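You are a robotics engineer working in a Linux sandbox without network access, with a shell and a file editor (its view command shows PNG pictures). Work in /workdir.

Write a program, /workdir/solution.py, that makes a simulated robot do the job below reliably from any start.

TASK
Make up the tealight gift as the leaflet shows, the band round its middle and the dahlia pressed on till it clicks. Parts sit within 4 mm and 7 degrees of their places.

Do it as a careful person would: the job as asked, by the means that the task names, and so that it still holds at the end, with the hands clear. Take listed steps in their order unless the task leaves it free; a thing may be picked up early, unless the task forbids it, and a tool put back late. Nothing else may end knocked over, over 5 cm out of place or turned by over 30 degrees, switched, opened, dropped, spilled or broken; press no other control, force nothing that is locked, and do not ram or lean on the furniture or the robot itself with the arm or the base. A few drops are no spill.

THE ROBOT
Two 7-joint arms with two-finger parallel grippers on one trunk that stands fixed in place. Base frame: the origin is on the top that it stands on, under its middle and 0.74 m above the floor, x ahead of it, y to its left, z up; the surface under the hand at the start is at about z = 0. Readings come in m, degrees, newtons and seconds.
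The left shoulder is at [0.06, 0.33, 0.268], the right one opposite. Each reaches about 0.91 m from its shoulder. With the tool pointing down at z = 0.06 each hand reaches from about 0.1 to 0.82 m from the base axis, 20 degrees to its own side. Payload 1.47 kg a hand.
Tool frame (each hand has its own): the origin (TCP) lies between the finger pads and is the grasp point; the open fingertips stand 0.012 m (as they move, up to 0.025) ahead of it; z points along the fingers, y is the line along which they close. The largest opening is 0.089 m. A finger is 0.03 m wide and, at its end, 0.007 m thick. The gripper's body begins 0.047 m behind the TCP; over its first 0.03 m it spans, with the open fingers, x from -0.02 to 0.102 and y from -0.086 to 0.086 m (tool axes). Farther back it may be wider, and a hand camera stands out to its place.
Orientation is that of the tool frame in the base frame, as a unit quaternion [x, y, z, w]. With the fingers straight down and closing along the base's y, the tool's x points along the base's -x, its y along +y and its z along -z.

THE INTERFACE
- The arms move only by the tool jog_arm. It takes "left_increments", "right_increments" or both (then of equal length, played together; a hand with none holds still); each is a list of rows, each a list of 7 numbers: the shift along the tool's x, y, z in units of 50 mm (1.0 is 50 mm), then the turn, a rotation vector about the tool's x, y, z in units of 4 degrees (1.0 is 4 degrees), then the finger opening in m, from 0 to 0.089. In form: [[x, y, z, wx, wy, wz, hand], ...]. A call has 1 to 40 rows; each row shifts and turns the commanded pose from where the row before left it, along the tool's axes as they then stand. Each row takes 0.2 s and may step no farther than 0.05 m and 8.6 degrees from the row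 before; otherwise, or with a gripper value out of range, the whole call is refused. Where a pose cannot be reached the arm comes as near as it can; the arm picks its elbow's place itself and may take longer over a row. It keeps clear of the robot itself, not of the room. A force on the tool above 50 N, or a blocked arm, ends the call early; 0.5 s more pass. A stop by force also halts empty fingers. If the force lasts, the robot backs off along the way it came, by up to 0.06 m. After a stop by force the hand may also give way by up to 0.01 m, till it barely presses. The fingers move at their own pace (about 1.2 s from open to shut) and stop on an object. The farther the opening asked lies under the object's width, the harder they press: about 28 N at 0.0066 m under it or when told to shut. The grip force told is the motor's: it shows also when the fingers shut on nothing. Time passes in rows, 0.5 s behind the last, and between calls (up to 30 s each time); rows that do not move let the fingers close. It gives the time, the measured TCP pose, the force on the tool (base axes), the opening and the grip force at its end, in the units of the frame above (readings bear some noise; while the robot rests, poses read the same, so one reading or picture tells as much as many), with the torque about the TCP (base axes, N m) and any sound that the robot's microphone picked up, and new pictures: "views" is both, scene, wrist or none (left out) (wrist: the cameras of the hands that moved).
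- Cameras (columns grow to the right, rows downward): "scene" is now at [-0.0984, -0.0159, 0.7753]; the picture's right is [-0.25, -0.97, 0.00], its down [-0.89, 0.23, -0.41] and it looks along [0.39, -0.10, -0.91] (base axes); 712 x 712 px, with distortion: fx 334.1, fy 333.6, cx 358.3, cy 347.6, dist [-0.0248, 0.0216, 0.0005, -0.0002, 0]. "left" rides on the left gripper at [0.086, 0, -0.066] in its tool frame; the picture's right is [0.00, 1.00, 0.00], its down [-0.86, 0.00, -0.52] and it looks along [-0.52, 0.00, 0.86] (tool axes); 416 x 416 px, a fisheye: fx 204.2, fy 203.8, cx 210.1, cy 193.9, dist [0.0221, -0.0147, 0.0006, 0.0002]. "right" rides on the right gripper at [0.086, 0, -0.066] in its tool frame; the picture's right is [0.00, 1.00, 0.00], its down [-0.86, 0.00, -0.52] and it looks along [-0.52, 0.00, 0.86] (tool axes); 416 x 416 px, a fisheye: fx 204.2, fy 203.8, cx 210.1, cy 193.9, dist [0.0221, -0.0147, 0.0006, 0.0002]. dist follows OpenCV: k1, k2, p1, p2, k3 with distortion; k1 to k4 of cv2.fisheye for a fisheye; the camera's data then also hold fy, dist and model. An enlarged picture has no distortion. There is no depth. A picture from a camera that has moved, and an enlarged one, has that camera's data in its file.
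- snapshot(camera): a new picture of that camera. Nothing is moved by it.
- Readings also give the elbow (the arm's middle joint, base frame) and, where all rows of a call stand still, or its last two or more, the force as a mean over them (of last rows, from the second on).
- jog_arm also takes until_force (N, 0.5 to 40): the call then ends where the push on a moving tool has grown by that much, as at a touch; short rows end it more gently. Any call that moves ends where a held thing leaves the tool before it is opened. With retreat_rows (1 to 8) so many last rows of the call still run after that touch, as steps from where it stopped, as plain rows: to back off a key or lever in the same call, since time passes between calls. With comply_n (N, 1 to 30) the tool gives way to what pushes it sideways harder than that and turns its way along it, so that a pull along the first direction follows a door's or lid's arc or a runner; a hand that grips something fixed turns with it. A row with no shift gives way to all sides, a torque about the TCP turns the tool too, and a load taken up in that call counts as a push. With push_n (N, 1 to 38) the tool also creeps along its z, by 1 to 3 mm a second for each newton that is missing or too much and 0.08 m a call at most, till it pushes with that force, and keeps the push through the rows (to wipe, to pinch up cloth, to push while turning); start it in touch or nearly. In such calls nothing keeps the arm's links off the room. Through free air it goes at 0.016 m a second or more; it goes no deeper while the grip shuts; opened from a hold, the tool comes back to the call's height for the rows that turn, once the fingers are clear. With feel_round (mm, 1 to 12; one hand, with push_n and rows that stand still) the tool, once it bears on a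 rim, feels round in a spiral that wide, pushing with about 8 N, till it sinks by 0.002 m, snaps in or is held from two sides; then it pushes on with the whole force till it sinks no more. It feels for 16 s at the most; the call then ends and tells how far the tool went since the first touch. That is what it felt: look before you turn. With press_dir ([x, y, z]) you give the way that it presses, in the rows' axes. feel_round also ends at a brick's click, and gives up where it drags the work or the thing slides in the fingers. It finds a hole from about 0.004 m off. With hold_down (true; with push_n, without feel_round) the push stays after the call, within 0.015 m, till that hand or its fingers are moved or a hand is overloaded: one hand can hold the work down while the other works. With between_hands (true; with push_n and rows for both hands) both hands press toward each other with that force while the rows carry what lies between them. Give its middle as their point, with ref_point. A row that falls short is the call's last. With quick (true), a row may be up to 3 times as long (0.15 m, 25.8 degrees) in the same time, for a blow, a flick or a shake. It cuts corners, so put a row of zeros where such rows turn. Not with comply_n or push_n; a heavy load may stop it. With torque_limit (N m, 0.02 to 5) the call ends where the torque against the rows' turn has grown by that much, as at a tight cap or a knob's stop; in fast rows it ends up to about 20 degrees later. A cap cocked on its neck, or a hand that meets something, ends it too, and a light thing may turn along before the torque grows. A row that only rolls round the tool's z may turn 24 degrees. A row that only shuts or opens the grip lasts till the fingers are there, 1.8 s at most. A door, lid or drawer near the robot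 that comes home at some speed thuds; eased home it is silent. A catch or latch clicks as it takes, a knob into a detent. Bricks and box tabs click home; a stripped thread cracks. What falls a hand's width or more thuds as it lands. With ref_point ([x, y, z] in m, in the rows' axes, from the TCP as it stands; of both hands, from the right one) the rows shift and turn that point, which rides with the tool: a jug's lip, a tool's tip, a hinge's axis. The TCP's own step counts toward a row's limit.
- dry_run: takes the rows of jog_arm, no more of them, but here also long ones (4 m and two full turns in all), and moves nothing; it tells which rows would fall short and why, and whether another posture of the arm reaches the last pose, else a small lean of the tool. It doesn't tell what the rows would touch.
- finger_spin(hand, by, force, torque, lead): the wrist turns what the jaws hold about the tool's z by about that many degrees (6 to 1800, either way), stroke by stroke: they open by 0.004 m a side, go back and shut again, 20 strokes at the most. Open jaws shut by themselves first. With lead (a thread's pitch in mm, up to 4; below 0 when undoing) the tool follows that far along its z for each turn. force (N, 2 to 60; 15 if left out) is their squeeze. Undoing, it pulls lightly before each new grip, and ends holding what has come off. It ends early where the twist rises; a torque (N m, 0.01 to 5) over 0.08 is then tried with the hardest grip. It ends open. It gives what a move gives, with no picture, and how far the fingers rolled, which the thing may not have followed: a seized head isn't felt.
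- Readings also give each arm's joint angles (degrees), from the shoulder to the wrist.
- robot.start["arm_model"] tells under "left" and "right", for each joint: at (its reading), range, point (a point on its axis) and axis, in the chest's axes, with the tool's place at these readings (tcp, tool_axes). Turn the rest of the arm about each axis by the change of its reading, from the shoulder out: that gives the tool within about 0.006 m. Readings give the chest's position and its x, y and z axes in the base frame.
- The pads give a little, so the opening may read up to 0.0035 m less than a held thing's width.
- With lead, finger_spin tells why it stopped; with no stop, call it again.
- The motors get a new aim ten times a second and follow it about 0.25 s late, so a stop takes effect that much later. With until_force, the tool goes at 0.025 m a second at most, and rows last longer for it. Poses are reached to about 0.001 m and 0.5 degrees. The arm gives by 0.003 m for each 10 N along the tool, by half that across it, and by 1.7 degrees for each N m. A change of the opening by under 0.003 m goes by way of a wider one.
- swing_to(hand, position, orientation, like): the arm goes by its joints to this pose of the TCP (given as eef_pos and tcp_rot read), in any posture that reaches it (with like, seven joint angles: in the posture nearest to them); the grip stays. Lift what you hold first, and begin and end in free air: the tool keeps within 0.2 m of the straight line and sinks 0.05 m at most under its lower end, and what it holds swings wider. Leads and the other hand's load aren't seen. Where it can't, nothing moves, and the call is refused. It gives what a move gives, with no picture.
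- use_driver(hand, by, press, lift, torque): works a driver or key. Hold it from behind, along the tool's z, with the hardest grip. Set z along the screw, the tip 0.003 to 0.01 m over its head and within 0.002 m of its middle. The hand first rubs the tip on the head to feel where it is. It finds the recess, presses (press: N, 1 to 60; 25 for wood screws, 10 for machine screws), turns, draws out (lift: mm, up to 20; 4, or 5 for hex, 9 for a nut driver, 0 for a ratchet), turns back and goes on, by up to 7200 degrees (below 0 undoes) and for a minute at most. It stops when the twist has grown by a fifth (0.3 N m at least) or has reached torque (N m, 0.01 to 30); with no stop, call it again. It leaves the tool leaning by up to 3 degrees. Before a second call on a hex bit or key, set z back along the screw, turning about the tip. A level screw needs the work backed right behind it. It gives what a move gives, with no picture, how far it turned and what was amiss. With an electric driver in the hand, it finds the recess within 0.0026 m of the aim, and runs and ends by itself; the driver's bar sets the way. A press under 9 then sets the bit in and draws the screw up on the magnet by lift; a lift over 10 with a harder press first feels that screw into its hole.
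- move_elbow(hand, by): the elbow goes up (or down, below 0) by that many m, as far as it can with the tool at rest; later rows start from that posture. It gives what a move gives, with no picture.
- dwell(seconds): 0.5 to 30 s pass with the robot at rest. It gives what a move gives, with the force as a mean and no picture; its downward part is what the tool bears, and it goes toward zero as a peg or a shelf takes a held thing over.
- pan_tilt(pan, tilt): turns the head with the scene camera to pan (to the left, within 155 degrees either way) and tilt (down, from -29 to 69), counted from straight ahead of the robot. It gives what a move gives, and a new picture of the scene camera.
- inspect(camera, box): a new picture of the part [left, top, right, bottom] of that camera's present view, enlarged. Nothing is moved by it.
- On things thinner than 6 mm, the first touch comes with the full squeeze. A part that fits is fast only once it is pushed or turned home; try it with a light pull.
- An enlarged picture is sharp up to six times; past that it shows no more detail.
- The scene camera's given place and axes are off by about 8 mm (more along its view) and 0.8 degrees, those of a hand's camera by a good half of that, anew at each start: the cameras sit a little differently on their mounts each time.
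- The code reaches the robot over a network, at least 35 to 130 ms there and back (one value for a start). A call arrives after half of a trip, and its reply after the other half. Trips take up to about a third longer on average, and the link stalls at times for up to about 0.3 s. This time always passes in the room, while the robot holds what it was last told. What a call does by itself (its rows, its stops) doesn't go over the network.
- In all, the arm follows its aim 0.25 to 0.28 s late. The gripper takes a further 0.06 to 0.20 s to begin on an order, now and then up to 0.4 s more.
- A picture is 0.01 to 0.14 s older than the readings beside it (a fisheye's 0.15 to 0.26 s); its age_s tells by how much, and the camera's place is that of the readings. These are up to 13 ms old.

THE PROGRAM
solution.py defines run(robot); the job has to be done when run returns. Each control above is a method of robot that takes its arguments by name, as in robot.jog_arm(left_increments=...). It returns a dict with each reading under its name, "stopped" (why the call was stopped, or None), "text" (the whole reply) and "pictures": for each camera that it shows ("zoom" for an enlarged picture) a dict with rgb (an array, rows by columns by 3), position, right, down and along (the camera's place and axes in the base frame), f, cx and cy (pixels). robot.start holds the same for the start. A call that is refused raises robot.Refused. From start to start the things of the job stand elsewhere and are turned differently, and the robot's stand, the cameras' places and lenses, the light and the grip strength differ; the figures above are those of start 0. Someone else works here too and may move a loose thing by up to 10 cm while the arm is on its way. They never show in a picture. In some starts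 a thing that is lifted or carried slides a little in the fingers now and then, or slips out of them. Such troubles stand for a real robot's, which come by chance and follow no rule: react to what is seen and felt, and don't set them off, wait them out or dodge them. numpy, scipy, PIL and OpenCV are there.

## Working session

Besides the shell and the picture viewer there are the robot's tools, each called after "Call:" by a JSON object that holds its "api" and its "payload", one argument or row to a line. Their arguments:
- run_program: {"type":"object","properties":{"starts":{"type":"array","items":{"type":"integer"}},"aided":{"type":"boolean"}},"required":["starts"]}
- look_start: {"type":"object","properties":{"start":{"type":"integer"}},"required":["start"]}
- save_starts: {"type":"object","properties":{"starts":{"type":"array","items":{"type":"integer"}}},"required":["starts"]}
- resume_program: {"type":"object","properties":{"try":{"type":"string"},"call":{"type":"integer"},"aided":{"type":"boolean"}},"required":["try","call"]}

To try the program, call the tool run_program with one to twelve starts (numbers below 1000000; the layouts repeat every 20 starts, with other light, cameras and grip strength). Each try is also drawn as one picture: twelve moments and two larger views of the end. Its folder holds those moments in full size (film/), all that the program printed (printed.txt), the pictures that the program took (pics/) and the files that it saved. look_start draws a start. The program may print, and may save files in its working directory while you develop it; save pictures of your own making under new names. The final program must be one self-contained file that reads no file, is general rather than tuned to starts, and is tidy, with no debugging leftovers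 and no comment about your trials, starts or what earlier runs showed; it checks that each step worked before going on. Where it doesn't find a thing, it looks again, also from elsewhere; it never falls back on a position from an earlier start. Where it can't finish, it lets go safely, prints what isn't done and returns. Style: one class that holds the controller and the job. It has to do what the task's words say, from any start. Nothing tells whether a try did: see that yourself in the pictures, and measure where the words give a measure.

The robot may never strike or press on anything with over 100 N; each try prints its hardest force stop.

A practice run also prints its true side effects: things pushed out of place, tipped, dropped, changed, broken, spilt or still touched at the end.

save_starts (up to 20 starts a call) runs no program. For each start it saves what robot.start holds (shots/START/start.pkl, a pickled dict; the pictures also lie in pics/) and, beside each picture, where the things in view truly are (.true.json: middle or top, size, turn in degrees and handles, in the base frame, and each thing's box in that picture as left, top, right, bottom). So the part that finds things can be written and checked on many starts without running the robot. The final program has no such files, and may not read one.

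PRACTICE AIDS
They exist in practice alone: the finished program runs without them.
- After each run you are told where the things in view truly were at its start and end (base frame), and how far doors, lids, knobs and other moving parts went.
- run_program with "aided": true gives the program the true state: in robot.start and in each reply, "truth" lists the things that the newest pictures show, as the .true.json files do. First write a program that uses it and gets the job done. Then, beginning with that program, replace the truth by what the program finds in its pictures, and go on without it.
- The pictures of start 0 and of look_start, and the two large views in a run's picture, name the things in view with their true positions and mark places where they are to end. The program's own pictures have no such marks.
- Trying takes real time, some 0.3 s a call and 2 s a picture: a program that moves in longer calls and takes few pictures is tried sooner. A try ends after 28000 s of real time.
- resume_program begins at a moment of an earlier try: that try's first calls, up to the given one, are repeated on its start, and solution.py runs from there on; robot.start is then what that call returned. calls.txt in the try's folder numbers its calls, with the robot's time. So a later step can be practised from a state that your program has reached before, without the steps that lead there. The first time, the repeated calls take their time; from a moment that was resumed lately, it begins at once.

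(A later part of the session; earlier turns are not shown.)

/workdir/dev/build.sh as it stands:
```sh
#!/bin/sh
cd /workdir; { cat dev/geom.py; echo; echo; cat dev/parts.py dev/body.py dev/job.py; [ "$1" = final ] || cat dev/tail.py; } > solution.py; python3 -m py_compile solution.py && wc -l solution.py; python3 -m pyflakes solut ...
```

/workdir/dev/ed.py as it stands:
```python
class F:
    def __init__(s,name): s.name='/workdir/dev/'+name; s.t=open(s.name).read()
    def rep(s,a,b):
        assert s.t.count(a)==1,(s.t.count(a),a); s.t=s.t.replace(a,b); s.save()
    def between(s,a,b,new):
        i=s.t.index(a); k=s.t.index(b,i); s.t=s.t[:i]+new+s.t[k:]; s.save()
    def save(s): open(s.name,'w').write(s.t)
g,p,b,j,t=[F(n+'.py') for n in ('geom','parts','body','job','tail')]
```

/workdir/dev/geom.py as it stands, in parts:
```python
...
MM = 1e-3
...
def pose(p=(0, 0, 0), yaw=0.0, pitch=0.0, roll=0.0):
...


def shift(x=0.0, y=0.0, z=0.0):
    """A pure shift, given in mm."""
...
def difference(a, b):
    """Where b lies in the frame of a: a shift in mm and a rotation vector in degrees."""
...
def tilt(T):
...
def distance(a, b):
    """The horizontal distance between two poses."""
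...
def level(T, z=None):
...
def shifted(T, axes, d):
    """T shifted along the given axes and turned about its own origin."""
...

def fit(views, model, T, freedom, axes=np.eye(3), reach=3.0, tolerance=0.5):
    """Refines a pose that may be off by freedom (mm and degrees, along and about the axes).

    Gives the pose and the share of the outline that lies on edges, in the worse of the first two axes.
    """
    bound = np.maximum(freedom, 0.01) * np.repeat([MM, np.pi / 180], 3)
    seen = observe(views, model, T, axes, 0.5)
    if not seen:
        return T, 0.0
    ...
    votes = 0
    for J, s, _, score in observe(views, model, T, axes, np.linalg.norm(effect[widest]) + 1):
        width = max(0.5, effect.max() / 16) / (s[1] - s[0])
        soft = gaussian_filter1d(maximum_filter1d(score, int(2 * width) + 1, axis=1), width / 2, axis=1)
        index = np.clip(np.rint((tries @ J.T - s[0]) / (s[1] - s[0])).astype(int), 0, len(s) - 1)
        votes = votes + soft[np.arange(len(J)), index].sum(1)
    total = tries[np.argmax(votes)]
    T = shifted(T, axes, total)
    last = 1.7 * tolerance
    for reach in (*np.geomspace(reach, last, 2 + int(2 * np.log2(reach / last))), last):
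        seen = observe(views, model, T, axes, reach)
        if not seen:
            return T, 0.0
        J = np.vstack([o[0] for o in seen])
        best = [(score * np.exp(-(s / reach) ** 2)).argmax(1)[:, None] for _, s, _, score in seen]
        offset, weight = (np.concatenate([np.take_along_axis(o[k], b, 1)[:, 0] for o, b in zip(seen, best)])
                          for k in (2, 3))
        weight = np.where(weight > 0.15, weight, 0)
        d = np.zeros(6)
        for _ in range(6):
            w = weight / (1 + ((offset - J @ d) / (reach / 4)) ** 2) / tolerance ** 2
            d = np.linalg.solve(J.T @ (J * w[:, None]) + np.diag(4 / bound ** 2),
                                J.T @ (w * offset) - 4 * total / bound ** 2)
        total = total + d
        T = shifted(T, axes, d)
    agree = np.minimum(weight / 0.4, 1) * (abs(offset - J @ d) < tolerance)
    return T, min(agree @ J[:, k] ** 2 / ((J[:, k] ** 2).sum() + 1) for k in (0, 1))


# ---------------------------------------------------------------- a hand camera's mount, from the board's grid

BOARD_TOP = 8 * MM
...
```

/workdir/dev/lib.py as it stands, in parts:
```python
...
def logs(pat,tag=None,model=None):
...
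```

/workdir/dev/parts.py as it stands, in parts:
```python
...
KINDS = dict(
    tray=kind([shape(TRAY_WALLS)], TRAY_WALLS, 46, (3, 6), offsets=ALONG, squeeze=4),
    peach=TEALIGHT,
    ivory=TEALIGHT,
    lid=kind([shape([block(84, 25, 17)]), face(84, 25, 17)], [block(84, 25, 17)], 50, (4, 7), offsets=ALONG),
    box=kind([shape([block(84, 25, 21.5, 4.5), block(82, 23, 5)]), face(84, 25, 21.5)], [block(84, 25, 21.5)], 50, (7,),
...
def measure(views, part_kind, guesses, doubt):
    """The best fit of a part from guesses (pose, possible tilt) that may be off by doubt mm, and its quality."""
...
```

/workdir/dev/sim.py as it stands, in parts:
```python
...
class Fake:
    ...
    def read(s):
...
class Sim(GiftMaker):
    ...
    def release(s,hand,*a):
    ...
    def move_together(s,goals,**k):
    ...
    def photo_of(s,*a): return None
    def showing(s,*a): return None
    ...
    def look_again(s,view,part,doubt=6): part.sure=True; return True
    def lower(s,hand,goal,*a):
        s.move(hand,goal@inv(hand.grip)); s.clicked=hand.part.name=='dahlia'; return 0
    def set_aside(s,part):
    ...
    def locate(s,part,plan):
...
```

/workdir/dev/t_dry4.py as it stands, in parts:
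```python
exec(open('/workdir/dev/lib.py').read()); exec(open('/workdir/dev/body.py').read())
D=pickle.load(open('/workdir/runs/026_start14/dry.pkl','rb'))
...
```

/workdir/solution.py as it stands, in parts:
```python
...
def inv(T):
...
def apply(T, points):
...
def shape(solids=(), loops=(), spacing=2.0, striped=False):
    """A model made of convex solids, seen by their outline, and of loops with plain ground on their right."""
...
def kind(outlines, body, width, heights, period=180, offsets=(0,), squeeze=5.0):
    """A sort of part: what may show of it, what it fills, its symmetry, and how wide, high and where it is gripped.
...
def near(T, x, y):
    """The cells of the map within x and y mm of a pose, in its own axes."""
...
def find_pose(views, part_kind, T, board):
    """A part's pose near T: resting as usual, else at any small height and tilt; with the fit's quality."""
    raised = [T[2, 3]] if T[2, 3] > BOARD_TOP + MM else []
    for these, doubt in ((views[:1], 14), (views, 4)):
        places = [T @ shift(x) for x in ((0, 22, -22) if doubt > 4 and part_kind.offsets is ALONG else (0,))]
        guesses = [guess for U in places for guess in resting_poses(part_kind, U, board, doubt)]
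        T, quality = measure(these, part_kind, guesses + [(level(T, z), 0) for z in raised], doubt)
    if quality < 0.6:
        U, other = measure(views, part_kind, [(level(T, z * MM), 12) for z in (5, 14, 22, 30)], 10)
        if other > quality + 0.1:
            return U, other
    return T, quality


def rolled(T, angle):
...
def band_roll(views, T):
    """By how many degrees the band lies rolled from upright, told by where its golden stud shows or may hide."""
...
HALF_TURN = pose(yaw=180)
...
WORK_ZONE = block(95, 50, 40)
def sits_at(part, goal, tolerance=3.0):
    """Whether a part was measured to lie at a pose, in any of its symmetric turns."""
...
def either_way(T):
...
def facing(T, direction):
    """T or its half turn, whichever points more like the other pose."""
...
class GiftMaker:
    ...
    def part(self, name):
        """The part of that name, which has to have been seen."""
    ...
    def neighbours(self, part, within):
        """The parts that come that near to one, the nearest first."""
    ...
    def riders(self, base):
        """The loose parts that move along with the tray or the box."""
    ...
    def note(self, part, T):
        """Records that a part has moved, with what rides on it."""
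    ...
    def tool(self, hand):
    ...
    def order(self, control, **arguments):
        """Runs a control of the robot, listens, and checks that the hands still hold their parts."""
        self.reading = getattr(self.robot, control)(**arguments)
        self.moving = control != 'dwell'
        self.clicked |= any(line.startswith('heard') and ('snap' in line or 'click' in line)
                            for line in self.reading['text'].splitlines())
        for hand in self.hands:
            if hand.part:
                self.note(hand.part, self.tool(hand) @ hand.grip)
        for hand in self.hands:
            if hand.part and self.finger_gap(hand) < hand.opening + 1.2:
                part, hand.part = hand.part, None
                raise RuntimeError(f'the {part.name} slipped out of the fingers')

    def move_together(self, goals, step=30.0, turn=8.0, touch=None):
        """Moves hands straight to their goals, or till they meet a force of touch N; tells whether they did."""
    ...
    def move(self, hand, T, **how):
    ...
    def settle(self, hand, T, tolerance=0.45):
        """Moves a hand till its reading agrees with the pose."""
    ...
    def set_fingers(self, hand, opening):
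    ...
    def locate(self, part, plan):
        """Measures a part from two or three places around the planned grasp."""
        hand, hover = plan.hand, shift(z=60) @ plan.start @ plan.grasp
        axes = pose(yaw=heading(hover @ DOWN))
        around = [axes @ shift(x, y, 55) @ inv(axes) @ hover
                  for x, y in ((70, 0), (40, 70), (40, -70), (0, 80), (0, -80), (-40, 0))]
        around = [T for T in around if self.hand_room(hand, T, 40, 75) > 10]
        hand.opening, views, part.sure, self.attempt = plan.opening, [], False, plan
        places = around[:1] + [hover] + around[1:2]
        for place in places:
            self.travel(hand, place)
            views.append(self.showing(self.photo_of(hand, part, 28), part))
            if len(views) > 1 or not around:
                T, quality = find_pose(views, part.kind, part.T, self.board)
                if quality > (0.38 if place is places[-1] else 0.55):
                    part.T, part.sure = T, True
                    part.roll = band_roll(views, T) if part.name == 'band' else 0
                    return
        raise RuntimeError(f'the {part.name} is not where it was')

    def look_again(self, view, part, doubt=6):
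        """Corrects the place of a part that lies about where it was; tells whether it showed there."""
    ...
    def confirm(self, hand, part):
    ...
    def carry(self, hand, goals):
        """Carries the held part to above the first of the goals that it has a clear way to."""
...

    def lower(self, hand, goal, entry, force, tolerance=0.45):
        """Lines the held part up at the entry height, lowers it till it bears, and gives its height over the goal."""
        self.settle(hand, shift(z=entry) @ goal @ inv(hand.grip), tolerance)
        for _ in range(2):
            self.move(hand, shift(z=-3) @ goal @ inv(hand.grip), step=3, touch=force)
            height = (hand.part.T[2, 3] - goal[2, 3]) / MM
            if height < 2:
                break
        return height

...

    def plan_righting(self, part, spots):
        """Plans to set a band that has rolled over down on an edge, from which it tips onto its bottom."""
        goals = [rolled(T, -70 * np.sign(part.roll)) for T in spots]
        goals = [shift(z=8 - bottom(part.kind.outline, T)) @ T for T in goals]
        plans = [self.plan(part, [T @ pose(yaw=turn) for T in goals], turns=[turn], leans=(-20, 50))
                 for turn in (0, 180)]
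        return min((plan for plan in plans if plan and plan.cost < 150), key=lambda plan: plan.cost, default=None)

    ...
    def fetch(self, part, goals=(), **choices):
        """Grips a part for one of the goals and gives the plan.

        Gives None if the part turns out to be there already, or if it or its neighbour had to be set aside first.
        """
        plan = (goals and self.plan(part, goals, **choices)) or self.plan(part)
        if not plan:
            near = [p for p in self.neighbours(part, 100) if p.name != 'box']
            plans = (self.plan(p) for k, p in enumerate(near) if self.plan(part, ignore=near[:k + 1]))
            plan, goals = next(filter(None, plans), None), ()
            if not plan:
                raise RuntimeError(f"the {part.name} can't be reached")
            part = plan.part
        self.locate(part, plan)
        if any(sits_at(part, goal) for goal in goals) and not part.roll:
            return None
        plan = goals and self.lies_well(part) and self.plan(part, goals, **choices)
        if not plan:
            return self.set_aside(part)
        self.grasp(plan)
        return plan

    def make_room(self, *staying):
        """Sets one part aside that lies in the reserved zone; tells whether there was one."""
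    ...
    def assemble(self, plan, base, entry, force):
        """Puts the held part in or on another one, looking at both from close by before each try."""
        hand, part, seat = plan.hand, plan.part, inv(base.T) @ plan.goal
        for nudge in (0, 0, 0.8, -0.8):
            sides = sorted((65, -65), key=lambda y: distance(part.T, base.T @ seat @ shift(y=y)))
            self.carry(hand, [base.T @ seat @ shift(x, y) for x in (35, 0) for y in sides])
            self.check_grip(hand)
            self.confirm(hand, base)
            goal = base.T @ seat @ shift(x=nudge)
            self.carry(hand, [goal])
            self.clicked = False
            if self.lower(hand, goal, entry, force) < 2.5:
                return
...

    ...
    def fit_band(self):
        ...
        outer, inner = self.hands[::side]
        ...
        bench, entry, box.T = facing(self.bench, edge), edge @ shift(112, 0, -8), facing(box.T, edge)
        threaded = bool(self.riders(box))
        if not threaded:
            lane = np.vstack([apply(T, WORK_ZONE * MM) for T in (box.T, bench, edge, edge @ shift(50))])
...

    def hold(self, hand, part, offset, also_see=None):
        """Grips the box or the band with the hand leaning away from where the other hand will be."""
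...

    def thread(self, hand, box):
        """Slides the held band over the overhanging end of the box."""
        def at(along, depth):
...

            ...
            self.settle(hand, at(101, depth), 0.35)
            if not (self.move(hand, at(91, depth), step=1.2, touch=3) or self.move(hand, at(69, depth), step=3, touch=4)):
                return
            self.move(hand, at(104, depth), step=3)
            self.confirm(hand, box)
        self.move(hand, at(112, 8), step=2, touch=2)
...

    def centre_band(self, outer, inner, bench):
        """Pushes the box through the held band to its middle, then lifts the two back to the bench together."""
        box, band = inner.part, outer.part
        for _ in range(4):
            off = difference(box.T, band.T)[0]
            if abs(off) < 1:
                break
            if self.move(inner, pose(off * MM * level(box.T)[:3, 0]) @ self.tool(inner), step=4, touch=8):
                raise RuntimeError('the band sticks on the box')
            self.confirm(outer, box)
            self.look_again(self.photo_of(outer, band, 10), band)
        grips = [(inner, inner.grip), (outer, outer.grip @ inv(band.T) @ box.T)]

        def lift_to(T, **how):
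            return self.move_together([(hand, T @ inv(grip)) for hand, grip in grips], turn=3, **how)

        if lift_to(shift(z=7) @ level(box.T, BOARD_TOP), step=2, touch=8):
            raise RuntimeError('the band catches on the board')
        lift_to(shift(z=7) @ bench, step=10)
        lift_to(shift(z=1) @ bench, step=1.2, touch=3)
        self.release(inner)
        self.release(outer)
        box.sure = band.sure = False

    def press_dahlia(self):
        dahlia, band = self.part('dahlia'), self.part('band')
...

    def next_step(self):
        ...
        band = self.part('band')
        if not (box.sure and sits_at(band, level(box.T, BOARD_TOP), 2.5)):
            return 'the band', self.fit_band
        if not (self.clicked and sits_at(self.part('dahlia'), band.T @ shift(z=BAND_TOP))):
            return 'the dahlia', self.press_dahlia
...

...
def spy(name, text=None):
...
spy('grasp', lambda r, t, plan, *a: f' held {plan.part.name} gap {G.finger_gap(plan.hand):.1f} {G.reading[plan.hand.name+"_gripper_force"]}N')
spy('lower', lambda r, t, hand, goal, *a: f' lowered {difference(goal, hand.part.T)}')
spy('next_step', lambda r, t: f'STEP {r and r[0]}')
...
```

View /workdir/pics/m.png

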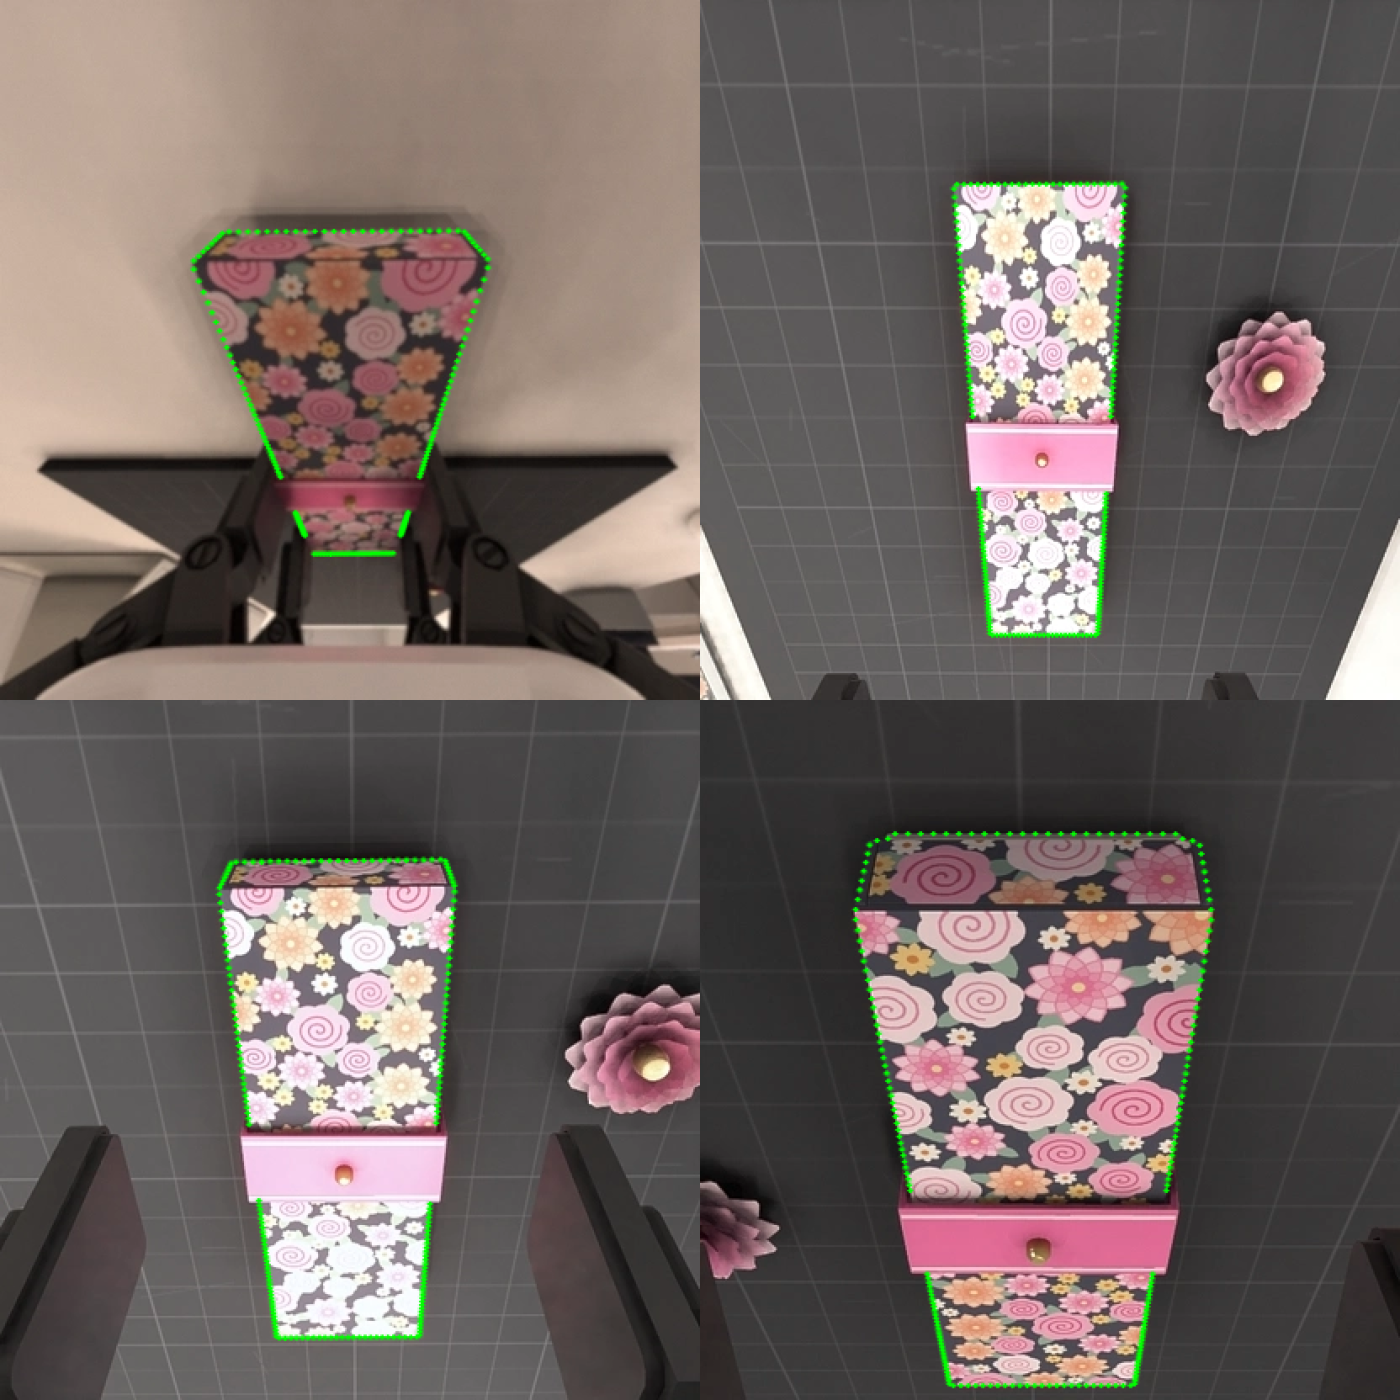

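```bash
cd /workdir; cp dev/geom.py /tmp/geom_old.py; cat > /tmp/e.py <<'EOF'
exec(open('/workdir/dev/ed.py').read())
g.rep('''    last = 1.7 * tolerance
''','''    last = 1.7 * tolerance
    # Blur makes bright things look larger. Where the height is known, that is a seventh unknown.
    stiffness = 4 / np.append(bound, (0.01 if freedom[2] else 0.2) * MM) ** 2
''')
g.rep('''        J = np.vstack([o[0] for o in seen])
        best''','''        J = np.pad(np.vstack([o[0] for o in seen]), ((0, 0), (0, 1)), constant_values=1 / MM)
        best''')
g.rep("        d = np.zeros(6)\n","        d = np.zeros(7)\n")
g.rep('''            d = np.linalg.solve(J.T @ (J * w[:, None]) + np.diag(4 / bound ** 2),
                                J.T @ (w * offset) - 4 * total / bound ** 2)
        total = total + d
        T = shifted(T, axes, d)
''','''            d = np.linalg.solve(J.T @ (J * w[:, None]) + np.diag(stiffness),
                                J.T @ (w * offset) - stiffness * np.append(total, 0))
        total = total + d[:6]
        T = shifted(T, axes, d[:6])
''')
EOF
python3 /tmp/e.py; cat > /tmp/d6.py <<'EOF'
exec(open('/workdir/dev/lib.py').read())
new=fit
src=open('/tmp/geom_old.py').read(); ns=dict(globals()); exec(src[src.index('def fit('):src.index("# ---------------------------------------------------------------- a hand camera")],ns); old=ns['fit']
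import collections
R=collections.defaultdict(list); rng=np.random.default_rng(0)
for l in logs(sys.argv[1]):
    if l['tag'] not in ('pose','look') or tilt(l['T'])>2: continue
    k=KINDS[l['model']]; T=l['T']
    if l['model']=='tray' : T=level(T,BOARD_TOP)
    if l['n']>420 and 'start21' in l['run']: continue
    T0=T@shift(*rng.normal(0,1,2))
    out=[]
    for fit in (old,new): out.append(measure(l['views'],k,[(T0,0)],4))
    fit=new; F=measure(l['views'],k,[(T@shift(15,9)@pose(yaw=5),0)],4)[1]; fit=old; F0=measure(l['views'],k,[(T@shift(15,9)@pose(yaw=5),0)],4)[1]
    d=difference(out[0][0],out[1][0])
    R[l['model']].append((out[0][1],out[1][1],np.hypot(*d[:2]),F0,F))
    if np.hypot(*d[:2])>0.7: print(l['run'],l['n'],l['tag'],l['model'],d[[0,1,5]],round(out[0][1],2),round(out[1][1],2))
for m,r in R.items():
    r=np.array(r); print(m,len(r),'q old/new p5',np.percentile(r[:,:2],5,axis=0),'median',np.median(r[:,:2],0),'shift p50/p95',np.percentile(r[:,2],[50,95]),'false p95',np.percentile(r[:,3:],95,axis=0),r[:,3:].max(0))
EOF
python3 /tmp/d6.py '029*' > /tmp/a.txt & python3 /tmp/d6.py '025_start[23][2-9]' > /tmp/b.txt; wait; cat /tmp/a.txt /tmp/b.txt
```

```text
029_start21 212 pose tray [0.55 0.63 0.1 ] 0.4 0.73
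029_start26 369 look band [ 0.24  1.9  -0.13] 0.36 0.24
029_start35 363 look band [3.46 2.9  0.08] 0.5 0.46
tray 58 q old/new p5 [0.48 0.71] median [0.77 0.95] shift p50/p95 [0.17 0.52] false p95 [0.37 0.37] [0.71 0.69]
peach 52 q old/new p5 [0.76 0.78] median [1. 1.] shift p50/p95 [0.01 0.05] false p95 [0.22 0.22] [0.24 0.27]
lid 10 q old/new p5 [0.66 0.77] median [0.86 0.94] shift p50/p95 [0.08 0.16] false p95 [0.36 0.33] [0.38 0.35]
dahlia 8 q old/new p5 [0.7 0.7] median [0.88 0.88] shift p50/p95 [0.01 0.02] false p95 [0.27 0.26] [0.28 0.26]
band 27 q old/new p5 [0.15 0.12] median [1. 1.] shift p50/p95 [0.03 1.4 ] false p95 [0.42 0.43] [0.43 0.48]
box 26 q old/new p5 [0.7  0.71] median [0.83 0.87] shift p50/p95 [0.04 0.23] false p95 [0.27 0.26] [0.28 0.28]
025_start28 1597 pose lid [ 5.   -0.04  0.  ] 0.07 0.07
025_start28 1621 pose lid [-2.13  0.02  0.  ] 0.03 0.03
025_start28 1669 pose lid [3.03 0.01 0.01] 0.06 0.05
tray 69 q old/new p5 [0.62 0.64] median [0.9  0.95] shift p50/p95 [0.05 0.26] false p95 [0.39 0.39] [0.49 0.49]
peach 107 q old/new p5 [0.78 0.81] median [1. 1.] shift p50/p95 [0.01 0.04] false p95 [0.23 0.22] [0.27 0.32]
lid 173 q old/new p5 [0.07 0.07] median [0.88 0.94] shift p50/p95 [0.08 0.3 ] false p95 [0.22 0.22] [0.24 0.23]
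band 40 q old/new p5 [0.89 0.91] median [1. 1.] shift p50/p95 [0.02 0.18] false p95 [0.39 0.38] [0.51 0.5 ]
box 31 q old/new p5 [0.53 0.53] median [0.88 0.89] shift p50/p95 [0.03 0.15] false p95 [0.38 0.38] [0.57 0.57]
dahlia 18 q old/new p5 [0.67 0.69] median [0.88 0.88] shift p50/p95 [0.   0.02] false p95 [0.3  0.31] [0.32 0.31]
```

```bash
cd /workdir; cat > /tmp/d7.py <<'EOF'
exec(open('/workdir/dev/lib.py').read())
import collections
R=collections.defaultdict(list); Q=collections.defaultdict(list); rng=np.random.default_rng(0)
for l in logs(sys.argv[1]):
    if l['tag'] not in ('look',) or tilt(l['T'])>2 or l['q']<0.38: continue
    k=KINDS[l['model']]; T=l['T']
    if l['model']=='tray' : T=level(T,BOARD_TOP)
    if l['n']>420 and ('start21' in l['run'] or 'start28' in l['run']): continue
    if l['model']=='band' and '029' in l['run'] and l['q']<0.7: continue
    look=lambda U: max((measure(l['views'],k,[(U,0)],d) for d in (1.5,6)),key=lambda f:f[1])
    T,q=look(T); Q[l['model']].append(q)
    if q<0.6: print('low',l['run'],l['n'],l['model'],round(q,2))
    for _ in range(2):
        a=rng.uniform(0,7); d=rng.uniform(8,45)
        U,f=look(T@shift(d*np.cos(a),d*np.sin(a))@pose(yaw=rng.normal(0,5)))
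        if distance(U,T)>2:
            R[l['model']].append(f)
            if f>0.45: print('false',l['run'],l['n'],l['model'],difference(T,U)[[0,1,5]],round(f,2),'true',round(q,2))
for m,r in R.items(): print(m,len(r),'true min/p5',np.percentile(Q[m],[0,5]),'false p50/90/100',np.percentile(r,[50,90,100]))
EOF
python3 /tmp/d7.py '029*' > /tmp/a.txt & python3 /tmp/d7.py '025_start[23][2-9]' > /tmp/b.txt; wait; cat /tmp/a.txt /tmp/b.txt
```

```text
false 029_start21 286 peach [41.25 -0.76  1.01] 0.5 true 1.0
false 029_start26 144 tray [10.51  0.01 -0.  ] 0.61 true 0.97
low 029_start26 177 peach 0.57
false 029_start26 342 band [19.17 39.66  0.06] 0.46 true 1.0
false 029_start26 343 box [40.28 -0.    0.01] 0.56 true 0.86
false 029_start26 409 band [20.99 -2.07 -3.  ] 0.46 true 1.0
false 029_start35 102 tray [0.   7.64 0.45] 0.58 true 0.71
false 029_start35 344 band [14.91  0.39  2.98] 0.48 true 1.0
false 029_start35 418 band [22.67 -3.92 -0.07] 0.54 true 1.0
tray 68 true min/p5 [0.68 0.71] false p50/90/100 [0.14 0.29 0.61]
peach 70 true min/p5 [0.57 0.76] false p50/90/100 [0.13 0.24 0.5 ]
lid 8 true min/p5 [0.78 0.8 ] false p50/90/100 [0.17 0.2  0.21]
dahlia 6 true min/p5 [0.87 0.87] false p50/90/100 [0.2  0.25 0.29]
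band 16 true min/p5 [0.95 0.97] false p50/90/100 [0.35 0.47 0.54]
box 35 true min/p5 [0.7  0.71] false p50/90/100 [0.26 0.36 0.56]
false 025_start22 157 tray [ 0.1  -8.56 -0.01] 0.56 true 0.9
false 025_start22 217 peach [40.65  0.71 -2.16] 1.0 true 0.96
false 025_start22 244 tray [-3.82 44.56 -0.  ] 0.46 true 0.95
false 025_start24 122 tray [6.95 0.   0.  ] 0.6 true 0.97
false 025_start24 287 box [12.31  0.    0.01] 0.55 true 0.93
false 025_start24 297 band [20.31 41.35  2.6 ] 0.51 true 1.0
false 025_start24 297 band [-19.87   5.18  -0.57] 0.51 true 1.0
false 025_start29 60 tray [-14.45  -0.01  -0.  ] 0.46 true 0.99
low 025_start29 241 tray 0.56
false 025_start29 338 band [-19.19   0.65  -0.84] 0.48 true 1.0
false 025_start29 360 box [26.31 -0.   -0.  ] 0.54 true 0.77
false 025_start29 398 band [ 0.06 11.57 -0.5 ] 0.47 true 1.0
low 025_start29 409 box 0.58
false 025_start33 362 box [17.72 -0.    0.  ] 0.76 true 0.93
low 025_start33 383 box 0.54
low 025_start33 386 box 0.5
false 025_start33 428 band [-22.89 -10.86  -0.24] 0.49 true 1.0
false 025_start33 428 band [ 20.8  -10.74  -0.85] 0.53 true 1.0
false 025_start37 328 band [ 1.64 -7.43 -0.18] 0.48 true 0.98
false 025_start37 364 band [ 9.71 -0.01 -0.11] 0.52 true 1.0
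false 025_start37 364 band [ 30.01 -11.77  -0.03] 0.54 true 1.0
tray 95 true min/p5 [0.56 0.64] false p50/90/100 [0.15 0.37 0.6 ]
peach 141 true min/p5 [0.66 0.78] false p50/90/100 [0.14 0.3  1.  ]
lid 30 true min/p5 [0.74 0.89] false p50/90/100 [0.17 0.28 0.41]
band 35 true min/p5 [0.98 0.98] false p50/90/100 [0.32 0.51 0.54]
box 39 true min/p5 [0.5  0.54] false p50/90/100 [0.27 0.44 0.76]
dahlia 11 true min/p5 [0.84 0.85] false p50/90/100 [0.19 0.27 0.27]
```

```bash
cd /workdir; cat > /tmp/e.py <<'EOF'
exec(open('/workdir/dev/ed.py').read())
p.rep('''        if other > quality + 0.1:
            return U, other
    return T, quality
''','''        if other > quality + 0.1:
            flat = abs(U[2, 3] - BOARD_TOP) < 3 * MM and tilt(U) < 2.5 and not raised
            return level(U, BOARD_TOP) if flat else U, other
    return T, quality
''')
j.rep('''                part, hand.part = hand.part, None
                raise RuntimeError(f'the {part.name} slipped out of the fingers')
''','''                part, hand.part = hand.part, None
                self.set_fingers(hand, part.kind.width + 9)
                raise RuntimeError(f'the {part.name} slipped out of the fingers')
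''')
j.rep('''                    part.roll = band_roll(views, T) if part.name == 'band' else 0
                    return
''','''                    part.roll = band_roll(views, T) if part.name == 'band' else 0
                    for rider in self.riders(part):
                        self.look_again(views[-1], rider)
                    return
''')
j.rep("        hand.opening, views, part.sure, self.attempt = plan.opening, [], False, plan\n","        hand.opening, photos, part.sure, self.attempt = plan.opening, [], False, plan\n")
j.rep('''            views.append(self.showing(self.photo_of(hand, part, 28), part))
''','''            photos.append(self.photo_of(hand, part, 28))
            views = [self.showing(photo, part) for photo in photos]
''')
j.rep("self.look_again(views[-1], rider)","self.look_again(photos[-1], rider)")
j.between('    def lower(self','    def plan_righting','''    def lower(self, hand, goal, entry, force, slack):
        """Lines the held part up at the entry height and lowers it till it bears; tells whether that was at the goal."""
        self.settle(hand, shift(z=entry) @ goal @ inv(hand.grip), slack / 5.5)
        for _ in range(2):
            self.move(hand, shift(z=-3) @ goal @ inv(hand.grip), step=3, touch=force)
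            height = (hand.part.T[2, 3] - goal[2, 3]) / MM
            if height < 2:
                break
        if height < slack:
            hand.grip = inv(self.tool(hand)) @ shift(z=-height) @ hand.part.T
            self.note(hand.part, self.tool(hand) @ hand.grip)
        return height < slack

    def put_down(self, hand, goal):
        self.carry(hand, [goal])
        if not self.lower(hand, goal, 14, 2, 9):
            raise RuntimeError(f'something lies under the {hand.part.name}')
        self.release(hand)

''')
j.rep("if self.lower(hand, goal, entry, force) < 2.5:","if self.lower(hand, goal, entry, force, 2.5):")
j.rep('''            near = [p for p in self.neighbours(part, 100) if p.name != 'box']
            plans = (self.plan(p) for k, p in enumerate(near) if self.plan(part, ignore=near[:k + 1]))
''','''            close = [p for p in self.neighbours(part, 100) if p.name != 'box' and part not in self.riders(p)]
            plans = (self.plan(p) for k, p in enumerate(close) if self.plan(part, ignore=close[:k + 1]))
''')
j.between('''        threaded = bool(self.riders(box))
''','    def hold(self','''        if not self.riders(box):
            lane = np.vstack([apply(T, WORK_ZONE * MM) for T in (box.T, bench, edge, edge @ shift(70))])
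            self.reserved = (shape([lane / MM], spacing=10), pose())
            if self.make_room(box, band):
                return
            if not sits_at(band, entry, 6):
                plan = self.fetch(band, either_way(entry))
                if plan:
                    self.put_down(plan.hand, plan.goal)
                return
        self.examine(box, inner)
        if not band.sure:
            self.examine(band, outer)
        if sits_at(band, level(box.T, BOARD_TOP), 2.5) or not (self.riders(box) or sits_at(band, entry, 6)):
            return
        threaded = self.riders(box) and difference(box.T, band.T)[0] < 73
        self.hold(inner, box, -71.5)
        if not threaded:
            self.move(inner, shift(z=1) @ edge @ inv(inner.grip), step=12, turn=3)
            self.settle(inner, edge @ inv(inner.grip))
        band.T = facing(band.T, edge) @ HALF_TURN
        self.hold(outer, band, -3, box)
        if not threaded:
            self.thread(outer, box)
        self.centre_band(outer, inner, bench)

    def examine(self, part, hand):
        plan = self.plan(part, hands=[hand]) or self.plan(part)
        if not plan:
            raise RuntimeError(f"the {part.name} can't be reached")
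        self.locate(part, plan)

''')
j.rep('''            if not (self.move(hand, at(91, depth), step=1.2, touch=3) or self.move(hand, at(69, depth), step=3, touch=4)):
                return
''','''            if not (self.move(hand, at(91, depth), step=1.2, touch=3)
                    or self.move(hand, at(69, depth + 0.5), step=3, touch=4)):
                return
''')
j.between('    def centre_band(self', '    def press_dahlia', '''    def centre_band(self, outer, inner, bench):
        """Pushes the box through the held band, lifts the two back to the bench, and sets the band exactly."""
        def off_centre():
            return pose(difference(box.T, band.T)[0] * MM * level(box.T)[:3, 0])

        def shift_both(M, **how):
            return self.move_together([(hand, M @ self.tool(hand)) for hand in self.hands], turn=3, **how)

        box, band = inner.part, outer.part
        if self.move(inner, off_centre() @ self.tool(inner), step=4, touch=8):
            raise RuntimeError('the band sticks on the box')
        if shift_both(shift(z=6.5) @ level(box.T, BOARD_TOP) @ inv(box.T), step=2, touch=8):
            raise RuntimeError('the band catches on the board')
        shift_both(shift(z=6) @ bench @ inv(box.T), step=10)
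        for _ in range(3):
            self.confirm(outer, box)
            if distance(off_centre(), pose()) < 1:
                break
            self.settle(outer, inv(off_centre()) @ self.tool(outer), 0.6)
        shift_both(shift(z=-6), step=1.2, touch=3)
        self.release(inner)
        self.release(outer)
        box.T, band.T, box.sure = level(box.T, BOARD_TOP + 1.5 * MM), level(band.T, BOARD_TOP), False

''')
j.rep('''        if not (box.sure and sits_at(band, level(box.T, BOARD_TOP), 2.5)):
            return 'the band', self.fit_band
''','''        if not self.clicked and not (box.sure and sits_at(band, level(box.T, BOARD_TOP), 2.5)):
            return 'the band', self.fit_band
''')
j.rep('''        self.clicked |= any(line.startswith('heard') and ('snap' in line or 'click' in line)
                            for line in self.reading['text'].splitlines())
''','''        if any(hand.part and hand.part.name == 'dahlia' for hand in self.hands):
            self.clicked |= any(line.startswith('heard') and ('snap' in line or 'click' in line)
                                for line in self.reading['text'].splitlines())
''')
t.rep("spy('lower', lambda r, t, hand, goal, *a: f' lowered {difference(goal, hand.part.T)}')","spy('lower', lambda r, t, hand, goal, *a: f' lowered {r} {difference(goal, hand.part.T)} z{G.tool(hand)[2, 3] * 1e3:.1f}')")
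s=F('sim.py')
s.rep("s.clicked=hand.part.name=='dahlia'; return 0","s.clicked=hand.part.name=='dahlia'; return True")
EOF
python3 /tmp/e.py; python3 dev/sim.py 0 9 -q > /tmp/a.txt & python3 dev/sim.py 10 19 -q > /tmp/b.txt; wait; cat /tmp/a.txt /tmp/b.txt; dev/build.sh; cat dev/x_creep.py >> solution.py
```

```text
1574 solution.py
```

Call:
{"api": "run_program", "payload": {
  "starts": [21,26,35,36,38,39],
  "aided": true
}}

```text
start 21: the program ran to its end; ended at 507 s after 419 calls; force stops 0; side effects: none; picture: runs/030_start21/film.png
truly, at the start (base frame, m): slim card tray middle [0.21, -0.175, 0.018], turned 102.0 degrees; peach tealight middle [0.313, -0.233, 0.017], turned -46.0 degrees; ivory tealight middle [0.415, 0.143, 0.017], turned -4.0 degrees; ivory tealight middle [0.362, 0.226, 0.017], turned 55.0 degrees; peach tealight middle [0.419, 0.078, 0.017], turned -97.0 degrees; slim flowered lid middle [0.431, -0.046, 0.016], turned -44.0 degrees; ribbon band middle [0.311, -0.164, 0.023], turned 121.0 degrees; paper dahlia middle [0.392, -0.293, 0.016], turned -180.0 degrees; leaflet middle [0.633, -0.121, 0.133], turned -91.0 degrees; black project board middle [0.346, -0.133, 0.004], turned -91.0 degrees
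truly, at the end (base frame, m): slim card tray middle [0.301, 0.0, 0.02], turned 89.0 degrees; peach tealight middle [0.301, -0.061, 0.02], turned -46.0 degrees; ivory tealight middle [0.301, 0.018, 0.02], turned -5.0 degrees; ivory tealight middle [0.302, -0.022, 0.02], turned 55.0 degrees; peach tealight middle [0.3, 0.059, 0.02], turned -97.0 degrees; slim flowered lid middle [0.301, -0.001, 0.023], turned -91.0 degrees; ribbon band middle [0.301, 0.002, 0.023], turned 89.0 degrees; paper dahlia middle [0.301, 0.002, 0.042], turned 179.0 degrees
Trouble with the tray: the tray is not where it was.
The gift is made up.

start 26: the program ran to its end; ended at 500 s after 416 calls; force stops 0; side effects: none; picture: runs/030_start26/film.png
truly, at the start (base frame, m): slim card tray middle [0.461, -0.197, 0.018], turned -67.0 degrees; peach tealight middle [0.25, 0.095, 0.017], turned -134.0 degrees; ivory tealight middle [0.205, 0.208, 0.017], turned 20.0 degrees; ivory tealight middle [0.418, 0.241, 0.017], turned 125.0 degrees; peach tealight middle [0.271, 0.18, 0.017], turned -56.0 degrees; slim flowered lid middle [0.4, 0.028, 0.016], turned -79.0 degrees; ribbon band middle [0.244, 0.0, 0.023], turned 138.0 degrees; paper dahlia middle [0.325, -0.258, 0.016], turned 123.0 degrees; leaflet middle [0.634, 0.0, 0.133], turned -90.0 degrees; black project board middle [0.353, 0.011, 0.004], turned -89.0 degrees
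truly, at the end (base frame, m): slim card tray middle [0.313, -0.121, 0.02], turned -89.0 degrees; peach tealight middle [0.313, -0.178, 0.02], turned -133.0 degrees; ivory tealight middle [0.313, -0.137, 0.02], turned 20.0 degrees; ivory tealight middle [0.312, -0.099, 0.02], turned 126.0 degrees; peach tealight middle [0.312, -0.061, 0.02], turned -56.0 degrees; slim flowered lid middle [0.313, -0.121, 0.023], turned -89.0 degrees; ribbon band middle [0.312, -0.122, 0.023], turned 91.0 degrees; paper dahlia middle [0.312, -0.122, 0.042], turned 121.0 degrees
The gift is made up.

start 35: the program ran to its end; ended at 498 s after 398 calls; force stops 0; side effects: none; picture: runs/030_start35/film.png
truly, at the start (base frame, m): slim card tray middle [0.229, -0.258, 0.018], turned -51.0 degrees; peach tealight middle [0.34, 0.067, 0.017], turned 139.0 degrees; ivory tealight middle [0.367, 0.173, 0.017], turned -38.0 degrees; ivory tealight middle [0.288, 0.354, 0.017], turned -126.0 degrees; peach tealight middle [0.203, 0.138, 0.017], turned -180.0 degrees; slim flowered lid middle [0.379, -0.043, 0.016], turned 12.0 degrees; ribbon band middle [0.212, -0.058, 0.023], turned 29.0 degrees; paper dahlia middle [0.387, -0.315, 0.016], turned -38.0 degrees; black project board middle [0.361, 0.0, 0.004], turned -90.0 degrees; leaflet middle [0.634, 0.0, 0.133], turned -90.0 degrees
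truly, at the end (base frame, m): slim card tray middle [0.328, -0.078, 0.02], turned -90.0 degrees; peach tealight middle [0.327, -0.021, 0.02], turned 140.0 degrees; ivory tealight middle [0.329, -0.061, 0.02], turned -38.0 degrees; ivory tealight middle [0.328, -0.101, 0.02], turned -125.0 degrees; peach tealight middle [0.328, -0.139, 0.02], turned -180.0 degrees; slim flowered lid middle [0.328, -0.079, 0.023], turned 90.0 degrees; ribbon band middle [0.328, -0.077, 0.023], turned 90.0 degrees; paper dahlia middle [0.328, -0.077, 0.042], turned -30.0 degrees
The gift is made up.

start 36: the program ran to its end; ended at 521 s after 393 calls; force stops 0; side effects: none; picture: runs/030_start36/film.png
truly, at the start (base frame, m): slim card tray middle [0.371, -0.272, 0.018], turned -88.0 degrees; peach tealight middle [0.424, 0.1, 0.017], turned 3.0 degrees; ivory tealight middle [0.151, 0.19, 0.017], turned 101.0 degrees; ivory tealight middle [0.34, 0.112, 0.017], turned 3.0 degrees; peach tealight middle [0.218, 0.205, 0.017], turned 162.0 degrees; slim flowered lid middle [0.298, 0.0, 0.016], turned -130.0 degrees; ribbon band middle [0.263, -0.347, 0.023], turned 90.0 degrees; paper dahlia middle [0.145, -0.131, 0.016], turned 162.0 degrees; leaflet middle [0.576, -0.08, 0.133], turned -90.0 degrees; black project board middle [0.296, -0.063, 0.004], turned -90.0 degrees
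truly, at the end (base frame, m): slim card tray middle [0.369, -0.118, 0.02], turned -89.0 degrees; peach tealight middle [0.369, -0.058, 0.02], turned 3.0 degrees; ivory tealight middle [0.369, -0.137, 0.02], turned 102.0 degrees; ivory tealight middle [0.369, -0.098, 0.02], turned 3.0 degrees; peach tealight middle [0.37, -0.178, 0.02], turned 147.0 degrees; slim flowered lid middle [0.369, -0.118, 0.023], turned -89.0 degrees; ribbon band middle [0.369, -0.12, 0.023], turned 90.0 degrees; paper dahlia middle [0.369, -0.12, 0.042], turned 151.0 degrees
Trouble with the tray: the tray is not where it was.
The gift is made up.

start 38: the program ran to its end; ended at 505 s after 412 calls; force stops 0; side effects: none; picture: runs/030_start38/film.png
truly, at the start (base frame, m): slim card tray middle [0.193, -0.28, 0.018], turned 101.0 degrees; peach tealight middle [0.193, 0.091, 0.017], turned -40.0 degrees; ivory tealight middle [0.237, 0.249, 0.017], turned -37.0 degrees; ivory tealight middle [0.433, 0.098, 0.017], turned -150.0 degrees; peach tealight middle [0.441, 0.193, 0.017], turned -12.0 degrees; slim flowered lid middle [0.219, -0.059, 0.016], turned -87.0 degrees; ribbon band middle [0.272, -0.297, 0.023], turned -153.0 degrees; paper dahlia middle [0.399, -0.058, 0.016], turned 104.0 degrees; black project board middle [0.347, -0.05, 0.004], turned -90.0 degrees; leaflet middle [0.634, -0.1, 0.133], turned -90.0 degrees
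truly, at the end (base frame, m): slim card tray middle [0.316, 0.0, 0.02], turned 90.0 degrees; peach tealight middle [0.318, 0.057, 0.02], turned -40.0 degrees; ivory tealight middle [0.315, -0.021, 0.02], turned -37.0 degrees; ivory tealight middle [0.316, 0.016, 0.02], turned -150.0 degrees; peach tealight middle [0.315, -0.058, 0.02], turned -13.0 degrees; slim flowered lid middle [0.316, 0.0, 0.023], turned -90.0 degrees; ribbon band middle [0.316, 0.001, 0.023], turned -89.0 degrees; paper dahlia middle [0.316, 0.001, 0.042], turned 89.0 degrees
The gift is made up.

start 39: the program ran to its end; ended at 485 s after 394 calls; force stops 0; side effects: none; picture: runs/030_start39/film.png
truly, at the start (base frame, m): slim card tray middle [0.225, -0.036, 0.018], turned 111.0 degrees; peach tealight middle [0.404, 0.141, 0.017], turned 80.0 degrees; ivory tealight middle [0.171, 0.288, 0.017], turned 153.0 degrees; ivory tealight middle [0.385, 0.076, 0.017], turned -146.0 degrees; peach tealight middle [0.317, -0.077, 0.017], turned -166.0 degrees; slim flowered lid middle [0.406, -0.078, 0.016], turned 100.0 degrees; ribbon band middle [0.315, -0.2, 0.023], turned -18.0 degrees; paper dahlia middle [0.191, -0.186, 0.016], turned 18.0 degrees; leaflet middle [0.584, -0.05, 0.133], turned -90.0 degrees; black project board middle [0.306, -0.049, 0.004], turned -90.0 degrees
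truly, at the end (base frame, m): slim card tray middle [0.301, 0.061, 0.02], turned 90.0 degrees; peach tealight middle [0.301, 0.121, 0.02], turned 80.0 degrees; ivory tealight middle [0.3, 0.082, 0.02], turned 168.0 degrees; ivory tealight middle [0.3, 0.041, 0.02], turned -146.0 degrees; peach tealight middle [0.3, 0.0, 0.02], turned -166.0 degrees; slim flowered lid middle [0.301, 0.061, 0.023], turned 90.0 degrees; ribbon band middle [0.301, 0.062, 0.023], turned -90.0 degrees; paper dahlia middle [0.301, 0.062, 0.042], turned 30.0 degrees
Trouble with the lid: the lid slipped out of the fingers.
The gift is made up.
```

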